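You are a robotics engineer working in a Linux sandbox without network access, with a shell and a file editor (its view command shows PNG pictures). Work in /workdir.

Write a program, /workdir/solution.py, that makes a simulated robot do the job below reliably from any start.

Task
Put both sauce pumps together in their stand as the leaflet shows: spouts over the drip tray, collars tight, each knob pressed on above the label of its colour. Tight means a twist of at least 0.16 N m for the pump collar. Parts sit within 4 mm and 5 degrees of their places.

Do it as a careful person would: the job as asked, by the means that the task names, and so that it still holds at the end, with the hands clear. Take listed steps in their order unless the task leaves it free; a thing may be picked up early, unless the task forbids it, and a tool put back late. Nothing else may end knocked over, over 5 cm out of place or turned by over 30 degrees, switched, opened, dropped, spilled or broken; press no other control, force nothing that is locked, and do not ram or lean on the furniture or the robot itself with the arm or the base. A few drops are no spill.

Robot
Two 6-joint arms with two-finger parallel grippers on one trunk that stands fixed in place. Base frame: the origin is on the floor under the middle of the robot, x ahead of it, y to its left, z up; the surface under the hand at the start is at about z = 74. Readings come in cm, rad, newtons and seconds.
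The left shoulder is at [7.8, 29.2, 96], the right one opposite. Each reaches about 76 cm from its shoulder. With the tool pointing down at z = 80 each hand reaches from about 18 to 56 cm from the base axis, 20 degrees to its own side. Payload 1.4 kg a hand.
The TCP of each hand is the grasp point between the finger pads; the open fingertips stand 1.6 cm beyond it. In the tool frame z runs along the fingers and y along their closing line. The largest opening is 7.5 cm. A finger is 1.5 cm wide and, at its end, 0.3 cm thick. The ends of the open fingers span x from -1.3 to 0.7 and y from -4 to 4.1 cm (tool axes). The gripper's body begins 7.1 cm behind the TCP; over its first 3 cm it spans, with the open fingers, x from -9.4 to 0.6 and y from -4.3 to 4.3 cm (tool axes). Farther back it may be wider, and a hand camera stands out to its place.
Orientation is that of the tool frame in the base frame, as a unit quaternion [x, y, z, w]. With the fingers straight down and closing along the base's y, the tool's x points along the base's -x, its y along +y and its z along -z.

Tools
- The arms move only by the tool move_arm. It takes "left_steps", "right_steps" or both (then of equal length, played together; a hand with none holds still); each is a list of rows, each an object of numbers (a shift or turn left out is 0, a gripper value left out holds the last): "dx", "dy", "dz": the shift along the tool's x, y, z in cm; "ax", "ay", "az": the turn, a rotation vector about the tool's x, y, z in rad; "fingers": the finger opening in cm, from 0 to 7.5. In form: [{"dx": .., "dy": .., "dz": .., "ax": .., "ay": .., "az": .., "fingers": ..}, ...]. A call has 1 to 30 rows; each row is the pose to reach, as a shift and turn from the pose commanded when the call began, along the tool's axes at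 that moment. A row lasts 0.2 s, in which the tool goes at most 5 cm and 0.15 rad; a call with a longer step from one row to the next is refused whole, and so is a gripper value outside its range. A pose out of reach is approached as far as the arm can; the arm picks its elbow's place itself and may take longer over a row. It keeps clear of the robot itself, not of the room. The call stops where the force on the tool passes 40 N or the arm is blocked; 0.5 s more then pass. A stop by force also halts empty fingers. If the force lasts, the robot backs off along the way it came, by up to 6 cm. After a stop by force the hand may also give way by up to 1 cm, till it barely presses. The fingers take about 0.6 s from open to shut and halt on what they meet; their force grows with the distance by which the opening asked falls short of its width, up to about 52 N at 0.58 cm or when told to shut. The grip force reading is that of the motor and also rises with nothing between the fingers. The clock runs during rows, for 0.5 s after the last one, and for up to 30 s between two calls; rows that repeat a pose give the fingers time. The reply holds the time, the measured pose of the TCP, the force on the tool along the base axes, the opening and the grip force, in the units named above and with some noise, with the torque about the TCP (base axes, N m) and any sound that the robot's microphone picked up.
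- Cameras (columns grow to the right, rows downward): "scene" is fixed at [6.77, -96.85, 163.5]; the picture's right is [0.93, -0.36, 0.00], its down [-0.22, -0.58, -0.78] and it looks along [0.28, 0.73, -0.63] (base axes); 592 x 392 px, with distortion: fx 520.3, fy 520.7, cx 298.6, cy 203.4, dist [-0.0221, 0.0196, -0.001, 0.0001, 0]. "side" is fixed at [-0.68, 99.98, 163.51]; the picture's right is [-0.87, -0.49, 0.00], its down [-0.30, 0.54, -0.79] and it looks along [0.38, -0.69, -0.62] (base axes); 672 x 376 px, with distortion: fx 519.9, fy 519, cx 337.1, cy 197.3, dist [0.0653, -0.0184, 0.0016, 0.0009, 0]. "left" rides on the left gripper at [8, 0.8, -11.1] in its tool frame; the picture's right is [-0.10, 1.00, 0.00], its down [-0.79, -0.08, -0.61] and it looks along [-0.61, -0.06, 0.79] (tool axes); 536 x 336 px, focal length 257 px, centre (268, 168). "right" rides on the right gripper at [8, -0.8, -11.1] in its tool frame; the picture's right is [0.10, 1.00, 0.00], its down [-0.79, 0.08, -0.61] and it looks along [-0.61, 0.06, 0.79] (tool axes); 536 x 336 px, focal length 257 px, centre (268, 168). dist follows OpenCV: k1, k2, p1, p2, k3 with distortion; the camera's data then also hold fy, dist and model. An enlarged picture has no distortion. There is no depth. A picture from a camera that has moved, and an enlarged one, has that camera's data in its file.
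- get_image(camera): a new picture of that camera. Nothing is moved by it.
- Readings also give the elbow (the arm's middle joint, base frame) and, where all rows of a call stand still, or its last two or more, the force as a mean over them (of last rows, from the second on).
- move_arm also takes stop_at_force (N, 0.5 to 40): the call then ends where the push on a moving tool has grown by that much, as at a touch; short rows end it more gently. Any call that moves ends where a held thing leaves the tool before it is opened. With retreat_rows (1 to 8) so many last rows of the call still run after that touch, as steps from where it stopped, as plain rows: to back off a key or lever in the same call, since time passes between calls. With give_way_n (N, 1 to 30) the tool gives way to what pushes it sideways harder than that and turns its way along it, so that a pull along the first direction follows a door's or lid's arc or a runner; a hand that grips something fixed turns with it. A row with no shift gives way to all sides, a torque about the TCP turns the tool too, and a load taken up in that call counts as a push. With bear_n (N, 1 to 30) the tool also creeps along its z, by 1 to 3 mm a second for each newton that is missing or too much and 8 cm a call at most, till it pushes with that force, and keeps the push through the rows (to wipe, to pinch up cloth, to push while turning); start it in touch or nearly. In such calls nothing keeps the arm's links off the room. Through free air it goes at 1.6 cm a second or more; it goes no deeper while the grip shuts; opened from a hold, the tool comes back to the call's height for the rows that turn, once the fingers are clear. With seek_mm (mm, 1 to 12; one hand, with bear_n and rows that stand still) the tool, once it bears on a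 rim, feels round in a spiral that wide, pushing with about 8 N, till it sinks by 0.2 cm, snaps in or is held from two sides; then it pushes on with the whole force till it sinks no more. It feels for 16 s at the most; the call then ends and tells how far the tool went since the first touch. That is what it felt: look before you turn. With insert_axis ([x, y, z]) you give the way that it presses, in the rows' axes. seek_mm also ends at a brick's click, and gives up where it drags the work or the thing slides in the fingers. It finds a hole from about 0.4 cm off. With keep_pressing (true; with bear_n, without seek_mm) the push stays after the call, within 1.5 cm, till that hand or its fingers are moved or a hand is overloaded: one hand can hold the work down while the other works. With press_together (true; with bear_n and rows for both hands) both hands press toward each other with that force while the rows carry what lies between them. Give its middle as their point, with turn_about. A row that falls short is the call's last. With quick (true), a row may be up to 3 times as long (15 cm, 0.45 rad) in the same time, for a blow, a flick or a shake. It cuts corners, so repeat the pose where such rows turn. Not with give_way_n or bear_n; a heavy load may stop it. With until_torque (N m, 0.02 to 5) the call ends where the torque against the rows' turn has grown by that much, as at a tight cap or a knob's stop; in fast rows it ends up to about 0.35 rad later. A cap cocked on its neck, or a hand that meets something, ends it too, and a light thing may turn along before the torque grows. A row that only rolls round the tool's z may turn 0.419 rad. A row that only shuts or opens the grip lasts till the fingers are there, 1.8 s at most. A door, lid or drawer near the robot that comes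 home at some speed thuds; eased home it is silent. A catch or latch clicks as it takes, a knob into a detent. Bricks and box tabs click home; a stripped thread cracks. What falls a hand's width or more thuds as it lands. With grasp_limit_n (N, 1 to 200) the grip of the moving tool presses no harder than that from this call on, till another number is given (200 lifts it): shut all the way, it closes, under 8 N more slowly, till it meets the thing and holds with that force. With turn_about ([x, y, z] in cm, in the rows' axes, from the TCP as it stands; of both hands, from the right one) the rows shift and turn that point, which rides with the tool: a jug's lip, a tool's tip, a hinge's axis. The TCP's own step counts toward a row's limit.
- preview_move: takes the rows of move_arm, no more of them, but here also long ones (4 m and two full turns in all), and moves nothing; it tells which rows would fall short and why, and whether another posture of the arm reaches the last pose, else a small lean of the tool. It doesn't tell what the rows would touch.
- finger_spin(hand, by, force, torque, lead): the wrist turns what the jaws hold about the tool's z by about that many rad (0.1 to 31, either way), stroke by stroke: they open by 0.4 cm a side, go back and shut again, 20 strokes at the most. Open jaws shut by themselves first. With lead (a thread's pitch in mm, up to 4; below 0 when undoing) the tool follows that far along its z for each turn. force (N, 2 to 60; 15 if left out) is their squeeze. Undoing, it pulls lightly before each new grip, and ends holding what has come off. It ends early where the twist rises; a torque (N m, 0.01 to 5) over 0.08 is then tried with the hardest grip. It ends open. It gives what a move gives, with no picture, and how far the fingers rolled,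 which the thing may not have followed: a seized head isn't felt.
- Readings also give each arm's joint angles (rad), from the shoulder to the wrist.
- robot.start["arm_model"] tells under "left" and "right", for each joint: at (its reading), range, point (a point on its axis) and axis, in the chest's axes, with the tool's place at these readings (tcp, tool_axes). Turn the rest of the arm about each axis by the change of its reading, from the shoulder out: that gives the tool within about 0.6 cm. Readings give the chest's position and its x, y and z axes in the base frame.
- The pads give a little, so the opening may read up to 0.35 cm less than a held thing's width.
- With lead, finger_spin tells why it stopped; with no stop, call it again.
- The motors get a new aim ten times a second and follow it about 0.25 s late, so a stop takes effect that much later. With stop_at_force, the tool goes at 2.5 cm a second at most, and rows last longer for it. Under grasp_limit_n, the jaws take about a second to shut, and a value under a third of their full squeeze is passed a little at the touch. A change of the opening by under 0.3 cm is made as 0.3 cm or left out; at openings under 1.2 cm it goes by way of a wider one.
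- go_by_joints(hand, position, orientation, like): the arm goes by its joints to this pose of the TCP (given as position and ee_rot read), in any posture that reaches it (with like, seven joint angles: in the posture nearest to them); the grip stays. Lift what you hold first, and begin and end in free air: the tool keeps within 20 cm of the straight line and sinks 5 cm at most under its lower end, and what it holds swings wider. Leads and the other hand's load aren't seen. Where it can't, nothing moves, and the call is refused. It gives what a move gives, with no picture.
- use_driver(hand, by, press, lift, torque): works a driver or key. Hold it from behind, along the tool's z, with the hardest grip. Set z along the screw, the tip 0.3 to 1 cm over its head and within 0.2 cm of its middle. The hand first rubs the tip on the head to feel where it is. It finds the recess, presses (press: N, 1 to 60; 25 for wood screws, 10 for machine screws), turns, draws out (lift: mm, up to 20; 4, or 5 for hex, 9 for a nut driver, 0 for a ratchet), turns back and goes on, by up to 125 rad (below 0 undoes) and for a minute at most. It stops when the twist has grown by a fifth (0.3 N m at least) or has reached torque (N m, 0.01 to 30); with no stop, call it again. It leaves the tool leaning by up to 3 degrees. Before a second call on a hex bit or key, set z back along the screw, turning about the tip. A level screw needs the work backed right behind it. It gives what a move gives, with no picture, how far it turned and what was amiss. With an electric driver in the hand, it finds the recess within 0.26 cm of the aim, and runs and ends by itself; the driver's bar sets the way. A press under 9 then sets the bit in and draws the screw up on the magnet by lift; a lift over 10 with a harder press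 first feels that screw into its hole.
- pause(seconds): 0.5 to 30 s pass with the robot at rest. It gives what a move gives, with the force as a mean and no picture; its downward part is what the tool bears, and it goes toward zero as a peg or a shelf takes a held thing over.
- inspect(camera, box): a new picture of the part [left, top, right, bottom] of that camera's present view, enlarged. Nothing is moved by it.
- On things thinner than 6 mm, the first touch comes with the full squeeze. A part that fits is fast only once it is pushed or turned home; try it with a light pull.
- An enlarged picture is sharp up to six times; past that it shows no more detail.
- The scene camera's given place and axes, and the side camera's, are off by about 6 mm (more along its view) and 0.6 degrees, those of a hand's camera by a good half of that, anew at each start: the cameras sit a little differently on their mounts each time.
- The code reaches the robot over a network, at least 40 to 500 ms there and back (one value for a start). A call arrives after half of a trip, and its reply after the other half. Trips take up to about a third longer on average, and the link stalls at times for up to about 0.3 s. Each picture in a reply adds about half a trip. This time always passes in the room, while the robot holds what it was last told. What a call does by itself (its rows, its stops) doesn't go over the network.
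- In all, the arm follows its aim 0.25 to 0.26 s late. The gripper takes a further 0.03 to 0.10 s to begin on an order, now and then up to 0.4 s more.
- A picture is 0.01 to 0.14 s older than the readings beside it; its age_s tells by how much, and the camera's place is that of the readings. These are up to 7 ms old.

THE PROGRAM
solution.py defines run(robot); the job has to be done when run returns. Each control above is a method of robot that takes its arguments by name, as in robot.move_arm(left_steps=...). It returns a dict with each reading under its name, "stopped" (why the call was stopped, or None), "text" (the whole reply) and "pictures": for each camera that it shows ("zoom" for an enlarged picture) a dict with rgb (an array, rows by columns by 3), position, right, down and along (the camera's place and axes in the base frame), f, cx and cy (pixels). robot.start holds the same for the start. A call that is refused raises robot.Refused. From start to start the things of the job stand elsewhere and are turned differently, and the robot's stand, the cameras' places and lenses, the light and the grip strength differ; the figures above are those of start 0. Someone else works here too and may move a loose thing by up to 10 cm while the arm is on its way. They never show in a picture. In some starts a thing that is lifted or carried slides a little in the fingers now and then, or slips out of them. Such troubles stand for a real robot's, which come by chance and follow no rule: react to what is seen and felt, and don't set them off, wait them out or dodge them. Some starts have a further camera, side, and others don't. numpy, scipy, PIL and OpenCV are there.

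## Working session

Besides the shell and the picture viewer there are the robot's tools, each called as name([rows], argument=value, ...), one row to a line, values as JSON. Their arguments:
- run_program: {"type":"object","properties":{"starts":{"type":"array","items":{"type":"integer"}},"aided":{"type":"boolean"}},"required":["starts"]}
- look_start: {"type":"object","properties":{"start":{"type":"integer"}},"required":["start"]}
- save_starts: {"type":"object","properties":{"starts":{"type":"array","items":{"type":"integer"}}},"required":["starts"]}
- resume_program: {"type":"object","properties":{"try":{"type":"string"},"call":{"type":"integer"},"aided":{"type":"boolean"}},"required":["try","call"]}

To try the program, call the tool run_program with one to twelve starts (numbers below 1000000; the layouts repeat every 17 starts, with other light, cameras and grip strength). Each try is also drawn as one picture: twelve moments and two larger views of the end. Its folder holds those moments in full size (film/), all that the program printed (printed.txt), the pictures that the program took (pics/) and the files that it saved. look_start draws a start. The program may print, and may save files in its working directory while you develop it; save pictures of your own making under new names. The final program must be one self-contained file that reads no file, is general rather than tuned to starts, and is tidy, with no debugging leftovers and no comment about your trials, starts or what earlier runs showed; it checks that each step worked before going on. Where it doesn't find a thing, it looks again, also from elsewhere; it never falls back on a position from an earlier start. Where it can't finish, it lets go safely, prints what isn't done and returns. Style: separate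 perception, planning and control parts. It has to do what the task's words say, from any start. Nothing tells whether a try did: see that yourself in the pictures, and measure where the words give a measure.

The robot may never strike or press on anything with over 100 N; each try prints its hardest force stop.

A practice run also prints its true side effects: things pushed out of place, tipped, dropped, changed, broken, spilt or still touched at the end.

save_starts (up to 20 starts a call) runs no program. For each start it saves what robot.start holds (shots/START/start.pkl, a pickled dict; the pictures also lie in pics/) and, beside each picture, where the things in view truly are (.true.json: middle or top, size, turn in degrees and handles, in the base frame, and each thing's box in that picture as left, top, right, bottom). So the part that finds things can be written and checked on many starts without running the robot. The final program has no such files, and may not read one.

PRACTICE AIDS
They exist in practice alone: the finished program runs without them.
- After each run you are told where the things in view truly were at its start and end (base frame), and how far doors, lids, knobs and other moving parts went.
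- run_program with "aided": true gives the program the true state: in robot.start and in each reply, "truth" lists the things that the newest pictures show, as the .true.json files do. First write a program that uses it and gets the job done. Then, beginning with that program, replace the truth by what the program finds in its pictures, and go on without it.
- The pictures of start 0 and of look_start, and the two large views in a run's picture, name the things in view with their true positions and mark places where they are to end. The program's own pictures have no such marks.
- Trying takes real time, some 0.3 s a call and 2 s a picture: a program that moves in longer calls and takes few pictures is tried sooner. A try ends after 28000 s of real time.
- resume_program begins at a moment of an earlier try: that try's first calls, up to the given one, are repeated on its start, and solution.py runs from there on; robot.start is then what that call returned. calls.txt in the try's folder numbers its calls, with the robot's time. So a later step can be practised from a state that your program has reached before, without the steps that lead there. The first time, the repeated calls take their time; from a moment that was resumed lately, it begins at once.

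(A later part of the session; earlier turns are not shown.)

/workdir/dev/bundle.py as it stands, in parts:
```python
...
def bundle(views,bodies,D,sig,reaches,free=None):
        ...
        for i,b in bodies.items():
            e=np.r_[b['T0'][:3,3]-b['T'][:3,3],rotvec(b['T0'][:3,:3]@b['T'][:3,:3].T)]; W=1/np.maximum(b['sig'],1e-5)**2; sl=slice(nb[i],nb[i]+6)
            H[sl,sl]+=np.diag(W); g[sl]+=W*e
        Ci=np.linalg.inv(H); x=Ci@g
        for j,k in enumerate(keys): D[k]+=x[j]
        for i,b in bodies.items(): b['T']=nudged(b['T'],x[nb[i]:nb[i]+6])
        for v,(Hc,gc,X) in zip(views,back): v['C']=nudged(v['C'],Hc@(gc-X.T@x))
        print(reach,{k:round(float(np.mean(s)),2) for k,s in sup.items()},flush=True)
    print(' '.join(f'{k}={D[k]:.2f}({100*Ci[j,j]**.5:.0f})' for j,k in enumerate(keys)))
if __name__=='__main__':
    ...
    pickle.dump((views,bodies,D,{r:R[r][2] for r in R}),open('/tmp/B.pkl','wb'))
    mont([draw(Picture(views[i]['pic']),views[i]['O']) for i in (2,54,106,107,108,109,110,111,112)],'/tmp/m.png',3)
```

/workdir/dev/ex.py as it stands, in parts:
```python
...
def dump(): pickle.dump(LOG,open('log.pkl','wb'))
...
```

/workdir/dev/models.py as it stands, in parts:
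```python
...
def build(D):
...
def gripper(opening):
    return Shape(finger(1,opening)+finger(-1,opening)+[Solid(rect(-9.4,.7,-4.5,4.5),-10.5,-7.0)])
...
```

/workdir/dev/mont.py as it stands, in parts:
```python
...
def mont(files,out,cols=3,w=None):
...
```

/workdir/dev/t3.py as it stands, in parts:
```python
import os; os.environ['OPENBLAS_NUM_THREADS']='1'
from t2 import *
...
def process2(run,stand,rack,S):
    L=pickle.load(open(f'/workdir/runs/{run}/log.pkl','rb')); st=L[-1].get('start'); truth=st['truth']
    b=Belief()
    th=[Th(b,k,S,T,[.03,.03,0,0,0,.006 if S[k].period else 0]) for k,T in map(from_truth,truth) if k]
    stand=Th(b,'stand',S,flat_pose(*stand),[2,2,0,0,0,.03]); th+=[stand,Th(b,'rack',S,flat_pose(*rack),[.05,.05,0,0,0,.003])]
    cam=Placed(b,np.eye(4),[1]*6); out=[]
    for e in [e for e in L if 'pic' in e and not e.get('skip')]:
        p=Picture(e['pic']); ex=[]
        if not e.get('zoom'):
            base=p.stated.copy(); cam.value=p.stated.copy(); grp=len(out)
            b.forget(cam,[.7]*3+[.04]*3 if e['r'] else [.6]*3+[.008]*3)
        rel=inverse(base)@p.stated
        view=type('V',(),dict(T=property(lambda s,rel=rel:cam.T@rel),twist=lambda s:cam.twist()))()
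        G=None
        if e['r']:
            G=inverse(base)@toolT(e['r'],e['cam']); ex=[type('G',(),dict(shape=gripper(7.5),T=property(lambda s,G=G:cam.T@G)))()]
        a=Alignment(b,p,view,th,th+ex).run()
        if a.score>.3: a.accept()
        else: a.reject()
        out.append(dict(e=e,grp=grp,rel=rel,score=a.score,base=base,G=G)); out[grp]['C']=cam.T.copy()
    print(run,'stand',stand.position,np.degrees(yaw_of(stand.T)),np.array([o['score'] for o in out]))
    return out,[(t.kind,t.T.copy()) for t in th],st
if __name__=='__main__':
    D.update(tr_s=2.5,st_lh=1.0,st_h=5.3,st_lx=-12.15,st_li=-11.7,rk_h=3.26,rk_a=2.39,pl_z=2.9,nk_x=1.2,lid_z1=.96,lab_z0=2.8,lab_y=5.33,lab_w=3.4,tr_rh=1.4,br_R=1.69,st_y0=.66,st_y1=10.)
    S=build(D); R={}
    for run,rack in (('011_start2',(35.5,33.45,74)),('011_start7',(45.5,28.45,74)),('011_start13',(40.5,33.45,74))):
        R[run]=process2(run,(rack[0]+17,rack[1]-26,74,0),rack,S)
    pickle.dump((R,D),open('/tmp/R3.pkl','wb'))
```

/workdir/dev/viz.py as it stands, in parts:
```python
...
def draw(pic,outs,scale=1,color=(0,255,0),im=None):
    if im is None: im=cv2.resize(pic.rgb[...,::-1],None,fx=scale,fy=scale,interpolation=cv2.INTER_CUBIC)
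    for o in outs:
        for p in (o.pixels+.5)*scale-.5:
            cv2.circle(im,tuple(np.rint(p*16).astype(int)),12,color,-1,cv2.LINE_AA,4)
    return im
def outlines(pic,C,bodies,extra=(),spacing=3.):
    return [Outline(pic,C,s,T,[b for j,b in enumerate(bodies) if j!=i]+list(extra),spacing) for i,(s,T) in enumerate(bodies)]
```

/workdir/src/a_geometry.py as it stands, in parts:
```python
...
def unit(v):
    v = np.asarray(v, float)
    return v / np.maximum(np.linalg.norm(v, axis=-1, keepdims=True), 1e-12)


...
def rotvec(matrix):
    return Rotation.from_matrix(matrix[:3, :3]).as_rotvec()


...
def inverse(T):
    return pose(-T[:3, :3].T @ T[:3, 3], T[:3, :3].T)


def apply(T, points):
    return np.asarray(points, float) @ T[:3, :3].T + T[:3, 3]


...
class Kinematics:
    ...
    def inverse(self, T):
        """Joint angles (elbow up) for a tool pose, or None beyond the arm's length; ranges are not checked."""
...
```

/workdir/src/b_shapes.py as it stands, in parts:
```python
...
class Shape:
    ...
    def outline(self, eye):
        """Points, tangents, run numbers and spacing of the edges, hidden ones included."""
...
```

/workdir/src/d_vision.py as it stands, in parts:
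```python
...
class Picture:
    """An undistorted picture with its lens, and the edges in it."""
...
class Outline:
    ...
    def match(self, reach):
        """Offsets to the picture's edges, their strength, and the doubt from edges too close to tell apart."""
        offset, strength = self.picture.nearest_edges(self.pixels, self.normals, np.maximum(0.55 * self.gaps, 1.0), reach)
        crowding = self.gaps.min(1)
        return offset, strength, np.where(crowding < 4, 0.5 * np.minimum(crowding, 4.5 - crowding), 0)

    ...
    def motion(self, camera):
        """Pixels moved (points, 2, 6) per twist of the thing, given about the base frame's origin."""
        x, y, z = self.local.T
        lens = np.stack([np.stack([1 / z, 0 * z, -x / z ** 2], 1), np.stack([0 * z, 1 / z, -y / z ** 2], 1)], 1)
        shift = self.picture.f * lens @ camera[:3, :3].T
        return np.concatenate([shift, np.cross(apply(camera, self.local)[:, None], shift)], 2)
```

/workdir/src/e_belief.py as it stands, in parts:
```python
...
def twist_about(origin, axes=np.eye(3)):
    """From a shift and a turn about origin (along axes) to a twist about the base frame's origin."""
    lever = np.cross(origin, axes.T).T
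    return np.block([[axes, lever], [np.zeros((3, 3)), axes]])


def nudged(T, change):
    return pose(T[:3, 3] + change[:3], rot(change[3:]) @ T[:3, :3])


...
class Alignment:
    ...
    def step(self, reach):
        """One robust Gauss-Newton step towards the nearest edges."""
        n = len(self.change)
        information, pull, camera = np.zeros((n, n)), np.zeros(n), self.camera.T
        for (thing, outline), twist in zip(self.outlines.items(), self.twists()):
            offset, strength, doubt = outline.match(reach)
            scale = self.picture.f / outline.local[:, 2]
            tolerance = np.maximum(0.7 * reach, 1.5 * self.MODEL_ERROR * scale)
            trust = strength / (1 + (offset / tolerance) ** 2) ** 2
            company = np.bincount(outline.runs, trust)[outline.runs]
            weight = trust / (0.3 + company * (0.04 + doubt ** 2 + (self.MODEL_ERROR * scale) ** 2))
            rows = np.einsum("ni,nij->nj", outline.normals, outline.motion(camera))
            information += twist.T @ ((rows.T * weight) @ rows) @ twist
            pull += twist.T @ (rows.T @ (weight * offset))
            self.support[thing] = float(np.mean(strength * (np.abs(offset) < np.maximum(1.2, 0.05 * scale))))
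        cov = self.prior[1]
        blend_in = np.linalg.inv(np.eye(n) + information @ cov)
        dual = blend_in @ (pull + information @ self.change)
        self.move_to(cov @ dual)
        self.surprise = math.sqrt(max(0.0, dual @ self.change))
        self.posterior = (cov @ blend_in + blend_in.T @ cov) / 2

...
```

```bash
cd /workdir/dev; cat > t4.py <<'E'
from t3 import *
R,D_=pickle.load(open('/tmp/R3.pkl','rb')); S=build(D_)
import sys
ims=[]
for run,(out,th,st) in R.items():
    for i,o in enumerate(out):
        if o['score']<.3 and o['e']['r']:
            p=Picture(o['e']['pic']); C=out[o['grp']]['C']@o['rel']
            O=outlines(p,C,[(S[k],T) for k,T in th],spacing=8)
            im=draw(p,O); cv2.putText(im,f'{run} {i} {p.f:.0f}',(4,14),0,.5,(0,255,255),1); ims.append(im)
print(len(ims),ims[0].shape)
mont(ims[:24:2],'/tmp/m.png',3,600)
E
timeout 500 python t4.py
```

```text
34 (336, 536, 3)
```

View /tmp/m.png

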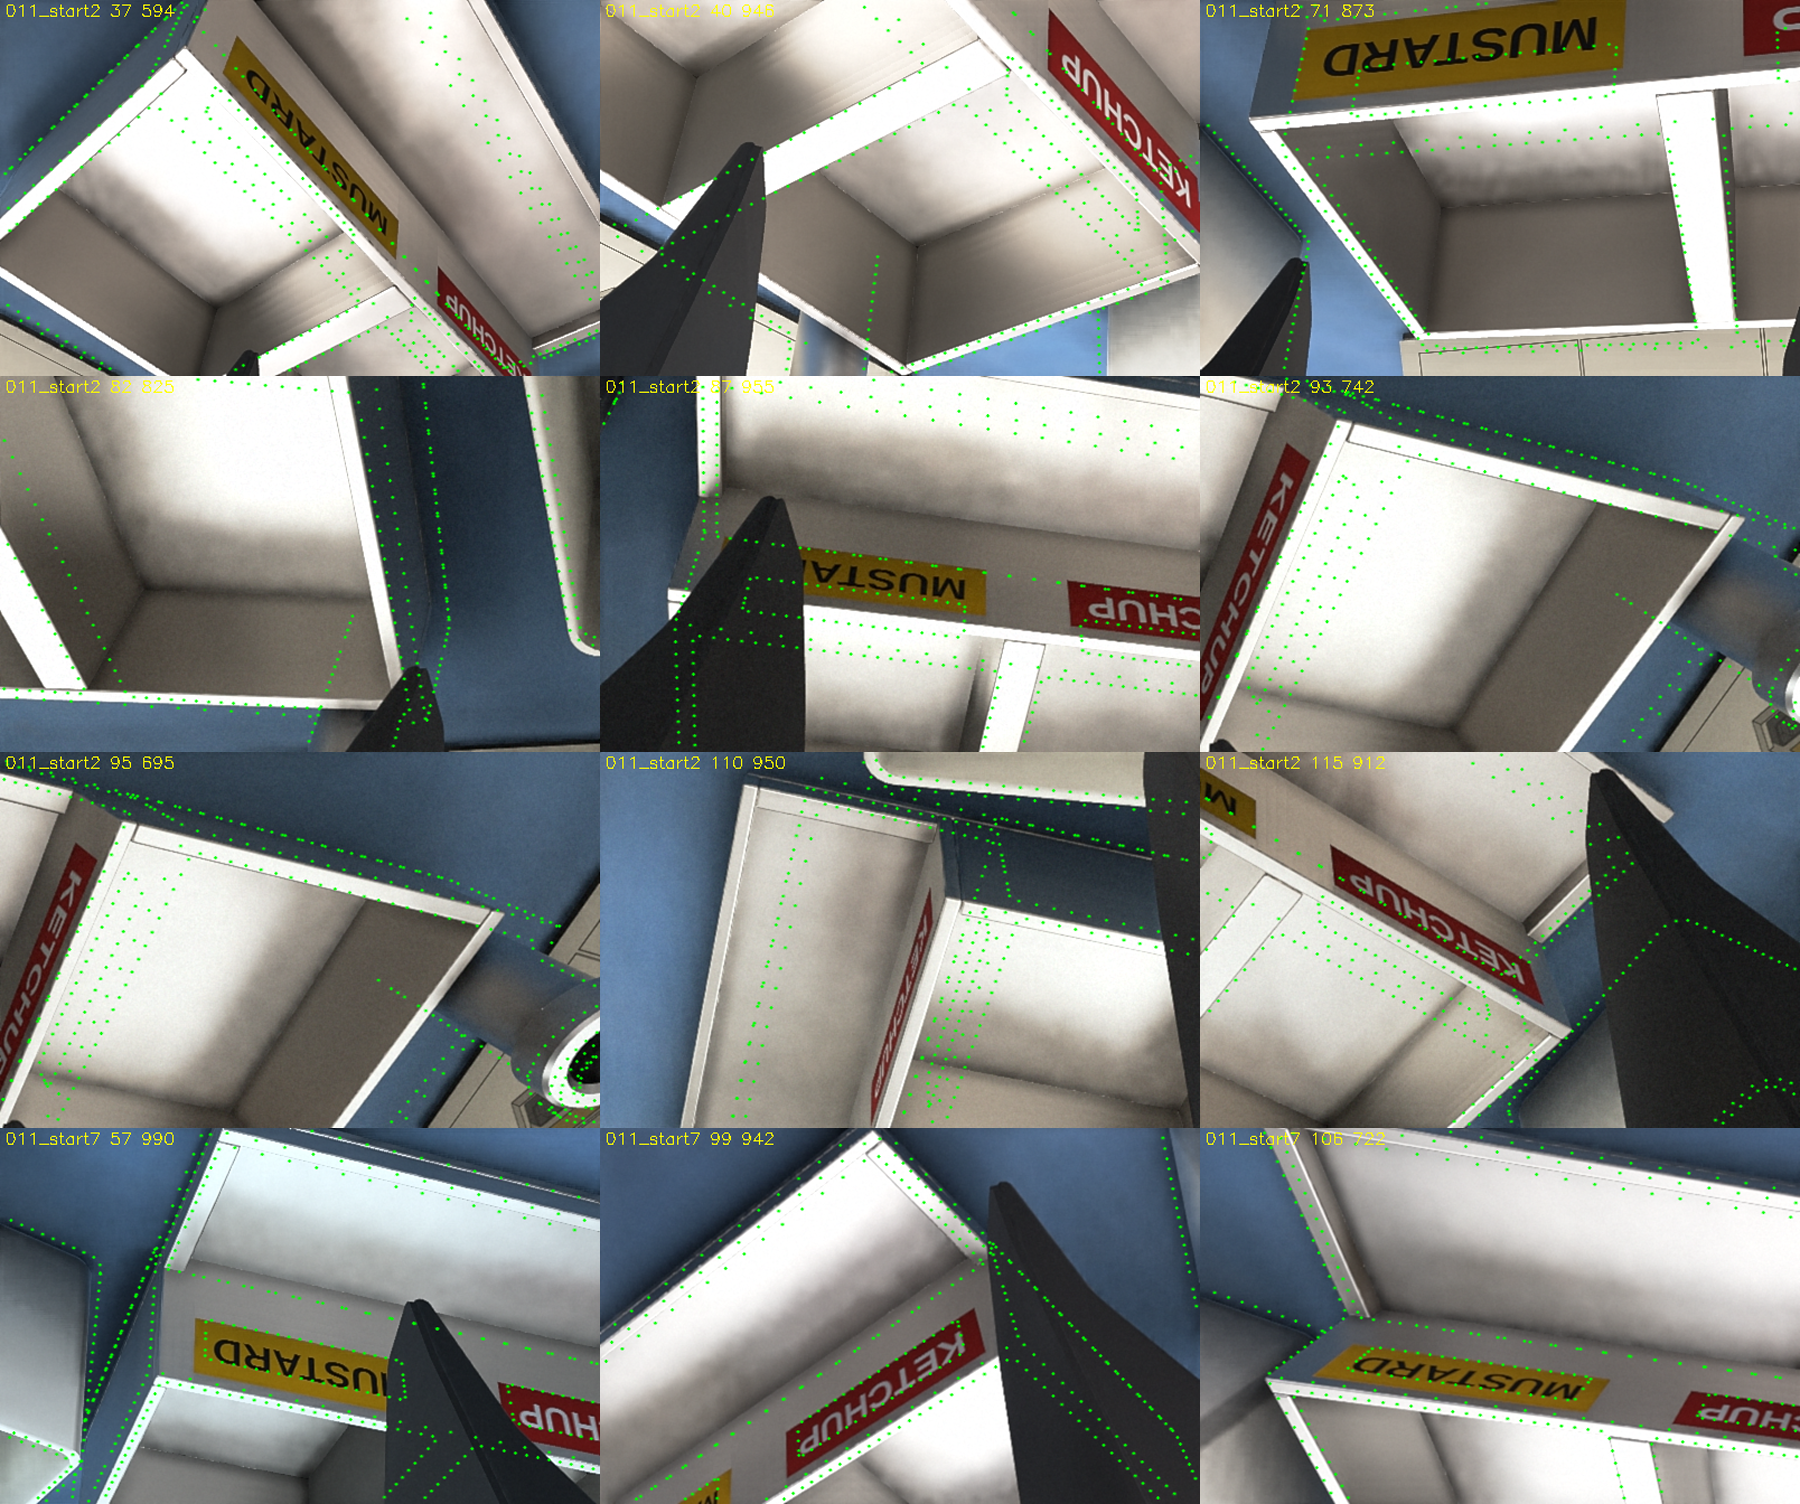

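```bash
cd /workdir/dev; sed -i "s/lab_z0=2.8,lab_y=5.33,lab_w=3.4/lab_z0=2.2,lab_z1=4.6,lab_y=5.2,lab_w=3.75/; s/(rack\[0\]+17,rack\[1\]-26,74,0)/{'011_start2':(51.3,6.66,74,0),'011_start7':(61.5,1.28,74,0),'011_start13':(56.7,6.16,74,0)}[run]/; s/\[2,2,0,0,0,.03\]/[.5,.5,0,0,0,.02]/" t3.py; timeout 500 python t3.py | grep stand
cat > bundle2.py <<'E'
import os; os.environ['OPENBLAS_NUM_THREADS']='1'
from t3 import *
def bundle(groups,bodies,D,sig,reaches,free=None,build=build):
    keys=[k for k in D if free is None or k.startswith(free)]; D0=dict(D); nb={k:len(keys)+6*i for i,k in enumerate(bodies)}; n=len(keys)+6*len(bodies)
    for reach in reaches:
        S=build(D); SP={}
        for k in keys:
            Sp=build({**D,k:D[k]+1e-4})
            for kind in S:
                a,b=S[kind].outline(np.array([30,20,40.]))[0],Sp[kind].outline(np.array([30,20,40.]))[0]
                if a.shape==b.shape and np.abs(a-b).max()>1e-7: SP.setdefault(kind,[]).append((keys.index(k),Sp[kind]))
        H=np.zeros((n,n)); g=np.zeros(n); back=[]; sup={}
        for G in groups:
          Hv=np.zeros((n+6,n+6)); gv=np.zeros(n+6); C0=G['C']
          for v in G['views']:
            p=Picture(v['pic']); C=C0@v['rel']; B=[(S[bodies[i]['kind']],bodies[i]['T']) for i in G['bodies']]
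            O=outlines(p,C,B,[(s,C0@T) for s,T in G['ex']]); v['O']=O
            for i,o,(s,T) in zip(G['bodies'],O,B):
                if len(o)<6: continue
                sc=p.f/o.local[:,2]; rc=max(1.2,reach*np.median(sc))
                off,st,db=o.match(min(rc,14)); tr=st/(1+(off/rc/.7)**2)**2
                w=tr/(.3+np.bincount(o.runs,tr)[o.runs]*(.1+4*db**2+(.012*sc)**2))
                rows=np.einsum('ni,nij->nj',o.normals,o.motion(C)); cols=list(range(nb[i],nb[i]+6))+list(range(n,n+6))
                J=[rows@twist_about(T[:3,3]),-rows@twist_about(C0[:3,3])]; eye=apply(inverse(T),C[:3,3])
                for j,sp in SP.get(bodies[i]['kind'],[]):
                    P=sp.outline(eye)[0]
                    if len(P)!=o.all_runs: continue
                    J.append(((((P[o.index]-o.points)/1e-4)@T[:3,:3].T)*rows[:,:3]).sum(1)[:,None]); cols.append(j)
                J=np.hstack(J); Hv[np.ix_(cols,cols)]+=(J.T*w)@J; gv[cols]+=J.T@(w*off)
                sup.setdefault(bodies[i]['kind'],[]).append(np.mean(st*(abs(off)<np.maximum(.8,.03*sc))))
          e=np.r_[G['C0'][:3,3]-C0[:3,3],rotvec(G['C0'][:3,:3]@C0[:3,:3].T)]; W=1/np.square(G['sigC'])
          Hc=np.linalg.inv(Hv[n:,n:]+np.diag(W)); gc=gv[n:]+W*e; X=Hv[:n,n:]; G['cov']=Hc
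          H+=Hv[:n,:n]-X@Hc@X.T; g+=gv[:n]-X@Hc@gc; back.append((Hc,gc,X))
        for j,k in enumerate(keys): s=sig.get(k,.3); H[j,j]+=1/s**2; g[j]+=(D0[k]-D[k])/s**2
        for i,b in bodies.items():
            e=np.r_[b['T0'][:3,3]-b['T'][:3,3],rotvec(b['T0'][:3,:3]@b['T'][:3,:3].T)]; W=1/np.maximum(b['sig'],1e-5)**2; sl=slice(nb[i],nb[i]+6)
            H[sl,sl]+=np.diag(W); g[sl]+=W*e
        Ci=np.linalg.inv(H); x=Ci@g
        for j,k in enumerate(keys): D[k]+=x[j]
        for i,b in bodies.items(): b['T']=nudged(b['T'],x[nb[i]:nb[i]+6])
        for G,(Hc,gc,X) in zip(groups,back): G['C']=nudged(G['C'],Hc@(gc-X.T@x))
        print(reach,{k:round(float(np.mean(s)),2) for k,s in sup.items()},flush=True)
    print(' '.join(f'{k}={D[k]:.2f}({100*Ci[j,j]**.5:.0f})' for j,k in enumerate(keys)))
if __name__=='__main__':
    R,D_=pickle.load(open('/tmp/R3.pkl','rb')); D.update(D_); groups=[]; bodies={}
    for run,(out,th,st) in R.items():
        for i,(k,T) in enumerate(th):
            s=[1,1,0,0,0,.03] if k=='stand' else [.3,.3,0,0,0,.003] if k=='rack' else [.03,.03,0,0,0,.006]
            bodies[run,i]=dict(kind=k,T=T,T0=T,sig=np.array(s))
        for i,o in enumerate(out):
            if o['grp']==i: groups.append(dict(C=o['C'],C0=o['base'],sigC=[1]*3+[.05]*3 if o['e']['r'] else [.6]*3+[.01]*3,bodies=[(run,i) for i in range(len(th))],ex=[(gripper(7.5),o['G'])] if o['e']['r'] else [],run=run,e=o['e'],views=[]))
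            groups[-1]['views'].append(dict(pic=o['e']['pic'],rel=o['rel']))
    sig=dict(jar_h=.03,br_h=.03,pl_h=.03,kn_h=.03,co_h=.03,tr_h=.03,jar_a=.03,jar_b=.03,lid_b=.03)
    bundle(groups,bodies,D,sig,[.25,.25,.2,.15,.12,.1,.08,.06,.05,.05])
    pickle.dump((groups,bodies,D,{r:R[r][2] for r in R}),open('/tmp/B3.pkl','wb'))
E
time timeout 550 python bundle2.py
```

```text
011_start2 stand [51.48  6.66 74.  ] -0.059874165484591076 [0.8  0.59 0.77 0.69 0.76 0.65 0.79 0.63 0.71 0.62 0.71 0.59 0.63 0.69 0.67 0.68 0.73 0.78 0.52 0.53 0.52 0.4  0.5  0.33 0.37 0.24 0.16 0.15 0.23 0.53 0.29 0.44 0.69 0.55 0.64 0.6  0.62 0.4  0.64
011_start7 stand [61.63  1.28 74.  ] -0.32076277204110093 [0.62 0.52 0.72 0.58 0.25 0.67 0.63 0.57 0.13 0.68 0.5  0.6  0.79 0.7  0.72 0.77 0.75 0.71 0.74 0.6  0.63 0.61 0.66 0.52 0.75 0.56 0.46 0.64 0.52 0.43 0.64 0.61 0.65 0.68 0.69 0.68 0.68 0.47 0.62
011_start13 stand [56.71  6.17 74.  ] 0.4747549895181158 [0.55 0.58 0.63 0.44 0.34 0.7  0.68 0.39 0.61 0.2  0.26 0.49 0.71 0.34 0.36 0.2  0.54 0.25 0.7  0.7  0.72 0.58 0.54 0.63 0.44 0.56 0.47 0.51 0.22 0.39 0.56 0.57 0.61 0.52 0.62 0.53 0.55 0.36 0.37
0.25 {'jar': 0.3, 'lid': 0.48, 'barrel': 0.38, 'plunger': 0.47, 'tray': 0.43, 'collar': 0.6, 'knob': 0.62, 'stand': 0.24, 'rack': 0.53}
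0.25 {'jar': 0.35, 'lid': 0.52, 'barrel': 0.43, 'plunger': 0.5, 'tray': 0.49, 'collar': 0.7, 'knob': 0.8, 'stand': 0.28, 'rack': 0.62}
0.2 {'jar': 0.43, 'lid': 0.53, 'barrel': 0.48, 'plunger': 0.57, 'tray': 0.52, 'collar': 0.73, 'knob': 0.78, 'stand': 0.3, 'rack': 0.64}
0.15 {'jar': 0.47, 'lid': 0.55, 'barrel': 0.52, 'plunger': 0.71, 'tray': 0.54, 'collar': 0.74, 'knob': 0.78, 'stand': 0.32, 'rack': 0.66}
0.12 {'jar': 0.48, 'lid': 0.56, 'barrel': 0.53, 'plunger': 0.8, 'tray': 0.56, 'collar': 0.74, 'knob': 0.78, 'stand': 0.34, 'rack': 0.69}
0.1 {'jar': 0.5, 'lid': 0.57, 'barrel': 0.55, 'plunger': 0.83, 'tray': 0.56, 'collar': 0.75, 'knob': 0.77, 'stand': 0.36, 'rack': 0.7}
0.08 {'jar': 0.51, 'lid': 0.58, 'barrel': 0.56, 'plunger': 0.84, 'tray': 0.57, 'collar': 0.75, 'knob': 0.78, 'stand': 0.38, 'rack': 0.72}
0.06 {'jar': 0.52, 'lid': 0.58, 'barrel': 0.56, 'plunger': 0.84, 'tray': 0.58, 'collar': 0.75, 'knob': 0.78, 'stand': 0.39, 'rack': 0.73}
0.05 {'jar': 0.53, 'lid': 0.58, 'barrel': 0.57, 'plunger': 0.84, 'tray': 0.58, 'collar': 0.75, 'knob': 0.78, 'stand': 0.4, 'rack': 0.73}
0.05 {'jar': 0.54, 'lid': 0.59, 'barrel': 0.57, 'plunger': 0.84, 'tray': 0.59, 'collar': 0.75, 'knob': 0.78, 'stand': 0.41, 'rack': 0.73}bash:  2010 Killed                     timeout 550 python bundle2.py

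real	3m51.255s
user	1m54.089s
sys	0m49.578s
```

```bash
cd /workdir/dev; sed -i "s/; v\['O'\]=O/; v['O']=None/" bundle2.py; time timeout 550 python bundle2.py | tail -2
cat > t4.py <<'E'
from t3 import *
groups,bodies,D_,ST=pickle.load(open('/tmp/B3.pkl','rb')); S=build(D_)
import sys
kind=sys.argv[1]; ims=[]
for G in groups:
    for v in G['views'][1:]:
        C=G['C']@v['rel']; pic=v['pic']
        for i in G['bodies']:
            if bodies[i]['kind']==kind:
                l=apply(inverse(C)@bodies[i]['T'],S[kind].middle); u=pic['f']*l[:2]/l[2]
                if l[2]>0 and abs(u[0])<200 and abs(u[1])<(300 if kind=='stand' else 120): ims.append((-pic['f']/l[2],len(ims),G,v))
ims.sort(); out=[]; n=int(sys.argv[2])
for _,_,G,v in ims[:n*int(sys.argv[3]):int(sys.argv[3])]:
    p=Picture(v['pic']); O=outlines(p,G['C']@v['rel'],[(S[bodies[i]['kind']],bodies[i]['T']) for i in G['bodies']],spacing=8)
    out.append(draw(p,O,1.2))
mont(out,'/tmp/m.png',3)
E
timeout 500 python t4.py stand 9 5
```

```text
0.05 {'jar': 0.54, 'lid': 0.59, 'barrel': 0.57, 'plunger': 0.84, 'tray': 0.59, 'collar': 0.75, 'knob': 0.78, 'stand': 0.41, 'rack': 0.73}
st_a=6.15(0) st_b=10.47(0) st_h=5.36(0) st_ia=5.69(0) st_y0=0.63(0) st_y1=10.02(0) st_f=0.40(30) st_lx=-12.12(0) st_lh=0.88(0) st_li=-11.85(0) st_lb=9.82(0) lab_w=3.68(0) lab_z0=2.81(0) lab_z1=4.65(0) lab_y=5.00(0) jar_a=5.50(0) jar_b=4.50(0) jar_r=0.73(0) jar_h=7.82(0) jar_w=0.29(0) jar_a0=5.25(0) jar_b0=4.28(0) tr_a=2.61(0) tr_b=9.44(0) tr_r=0.62(1) tr_h=1.66(0) tr_w=0.22(0) tr_s=2.50(0) tr_rw=0.19(0) tr_rh=1.35(0) lid_a=5.70(0) lid_b=4.69(0) lid_z0=0.55(1) lid_z1=0.89(0) nk_x=1.20(0) nk_r=1.75(0) nk_i=1.35(0) nk_h=2.54(0) sp_x=-3.40(0) sp_r=0.46(0) sp_z=4.86(1) sp_x1=-8.90(30) sp_z1=3.80(30) sp_b=1.00(30) sp_zb=4.20(30) sp_x2=-8.20(30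) br_r=1.29(0) br_R=1.70(0) br_z=8.66(0) br_h=9.96(0) br_i=0.95(0) br_c=1.19(0) br_t=1.61(0) pl_R=0.94(0) pl_z=3.25(0) pl_r=0.51(0) pl_h=13.14(0) pl_t=0.51(0) co_r=2.31(0) co_h=2.64(0) co_z=2.21(0) co_t=2.10(0) co_i=0.58(0) kn_r=1.16(0) kn_z=1.48(0) kn_R=1.90(0) kn_z2=2.49(0) kn_h=2.90(0) kn_t=1.50(0) rk_a=2.39(0) rk_b=11.00(0) rk_h=3.23(0) rk_r=1.07(0) rk_R=1.41(0)
real	1m48.123s
user	1m47.258s
sys	0m0.640s
```

View /tmp/m.png

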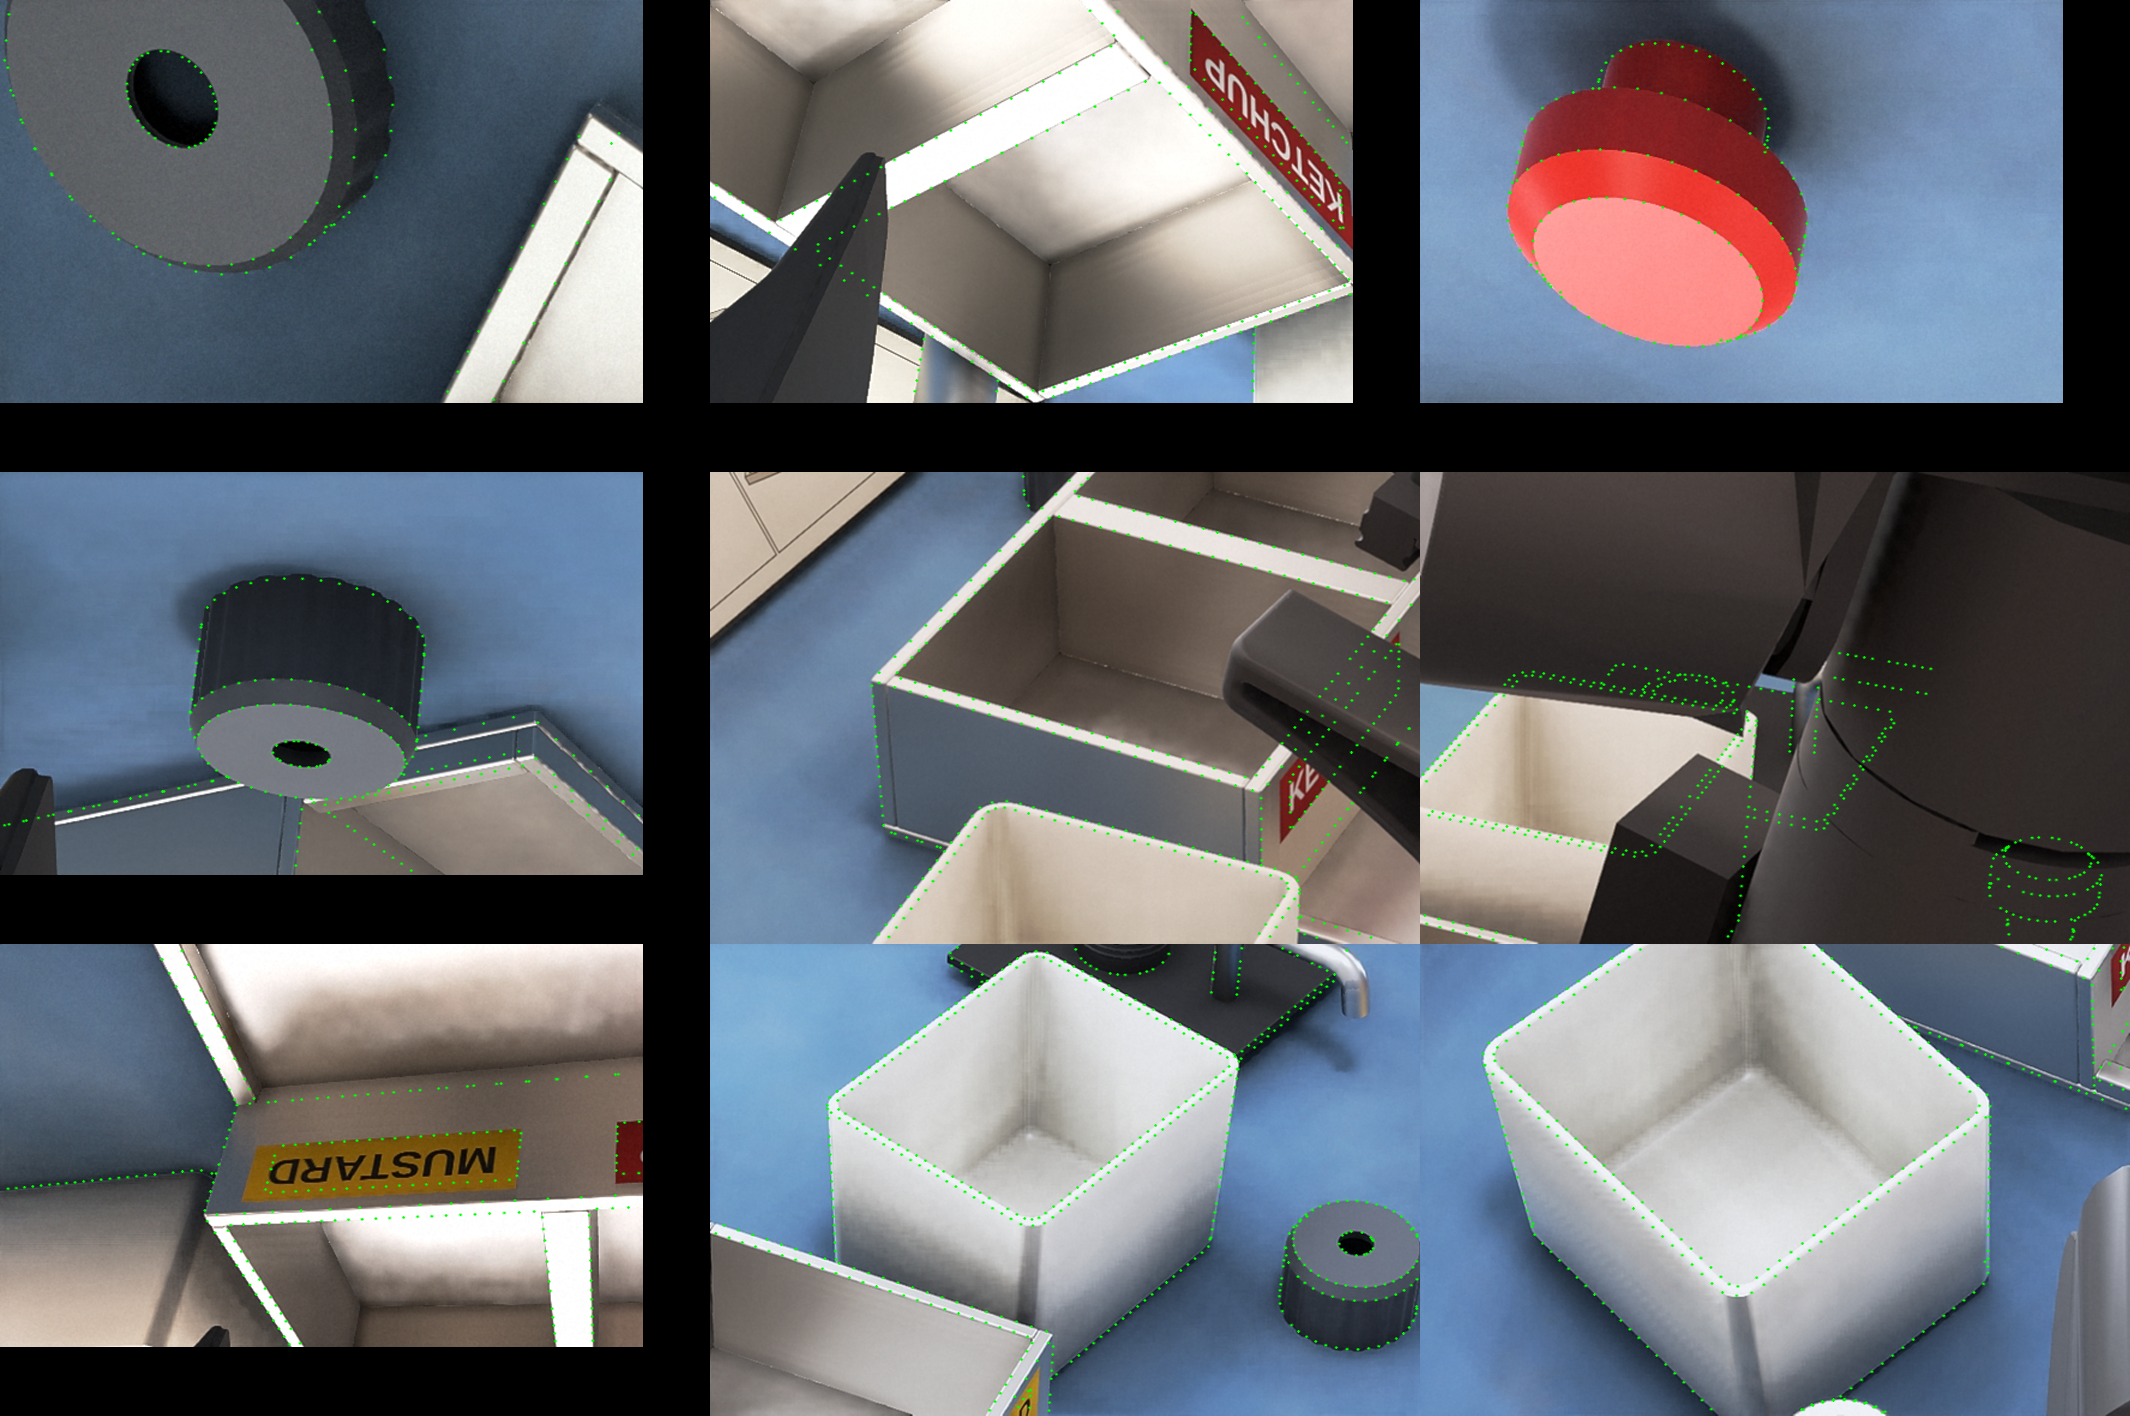

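```bash
cd /workdir/dev; cat > ortho.py <<'E'
from t3 import *
groups,bodies,D_,ST=pickle.load(open('/tmp/B3.pkl','rb')); S=build(D_)
def ortho(kind,o,ex,ey,r0,r1,n=3,ppc=50,skip=0):
    o,ex,ey=map(np.array,(o,ex,ey)); nrm=np.cross(ex,ey)
    a=np.arange(r0[0],r0[1],1/ppc); b=np.arange(r1[1],r1[0],-1/ppc); P=o+a[None,:,None]*ex+b[:,None,None]*ey; c=[]
    for G in groups:
      for v in G['views']:
        C=G['C']@v['rel']; pic=v['pic']; H,W=pic['rgb'].shape[:2]
        for i in G['bodies']:
            if bodies[i]['kind']!=kind: continue
            M=inverse(C)@bodies[i]['T']; l=apply(M,P[::20,::20].reshape(-1,3)); u=pic['f']*l[:,:2]/l[:,2:]+[pic['cx']-.5,pic['cy']-.5]
            ins=((u>0)&(u<[W,H])).all(1).mean(); eye=inverse(M)[:3,3]; d=unit(eye-P.mean((0,1)))@nrm
            if l[:,2].min()>1 and d>0: c.append((-ins**2*d*pic['f']/l[:,2].mean(),len(c),M,pic))
    c.sort(); out=[]
    for _,_,M,pic in c[skip:skip+n]:
        l=apply(M,P); u=(pic['f']*l[...,:2]/l[...,2:]+[pic['cx']-.5,pic['cy']-.5]).astype(np.float32)
        im=cv2.remap(pic['rgb'][...,::-1].copy(),u[...,0],u[...,1],cv2.INTER_CUBIC)
        for x in np.arange(math.ceil(r0[0]),r0[1]):
            for y in np.arange(math.ceil(r1[0]),r1[1]): cv2.circle(im,(int((x-r0[0])*ppc),int((r1[1]-y)*ppc)),1,(0,255,0),-1)
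            cv2.putText(im,'%d'%x,(int((x-r0[0])*ppc)-5,10),0,.35,(255,0,255))
        for y in np.arange(math.ceil(r1[0]),r1[1]): cv2.putText(im,'%d'%y,(0,int((r1[1]-y)*ppc)+4),0,.35,(255,0,255))
        out.append(im)
    return out
if __name__=='__main__':
    A=ortho('stand',(-6.15,0,0),(0,-1,0),(0,0,1),(-11.5,0.5),(-.5,6),2)+ortho('stand',(-6.15,0,0),(0,-1,0),(0,0,1),(-.5,11.5),(-.5,6),1)
    A+=ortho('stand',(0,-10.47,0),(1,0,0),(0,0,1),(-13,-1),(-.5,6),3)
    A+=ortho('stand',(0,0,1.0),(0,-1,0),(1,0,0),(-11.5,.5),(-13,-5.5),2)+ortho('stand',(0,0,1.0),(0,-1,0),(1,0,0),(-.5,11.5),(-13,-5.5),1)
    mont(A,'/tmp/m.png',3)
E
timeout 500 python ortho.py
```

```text
(no output)
```

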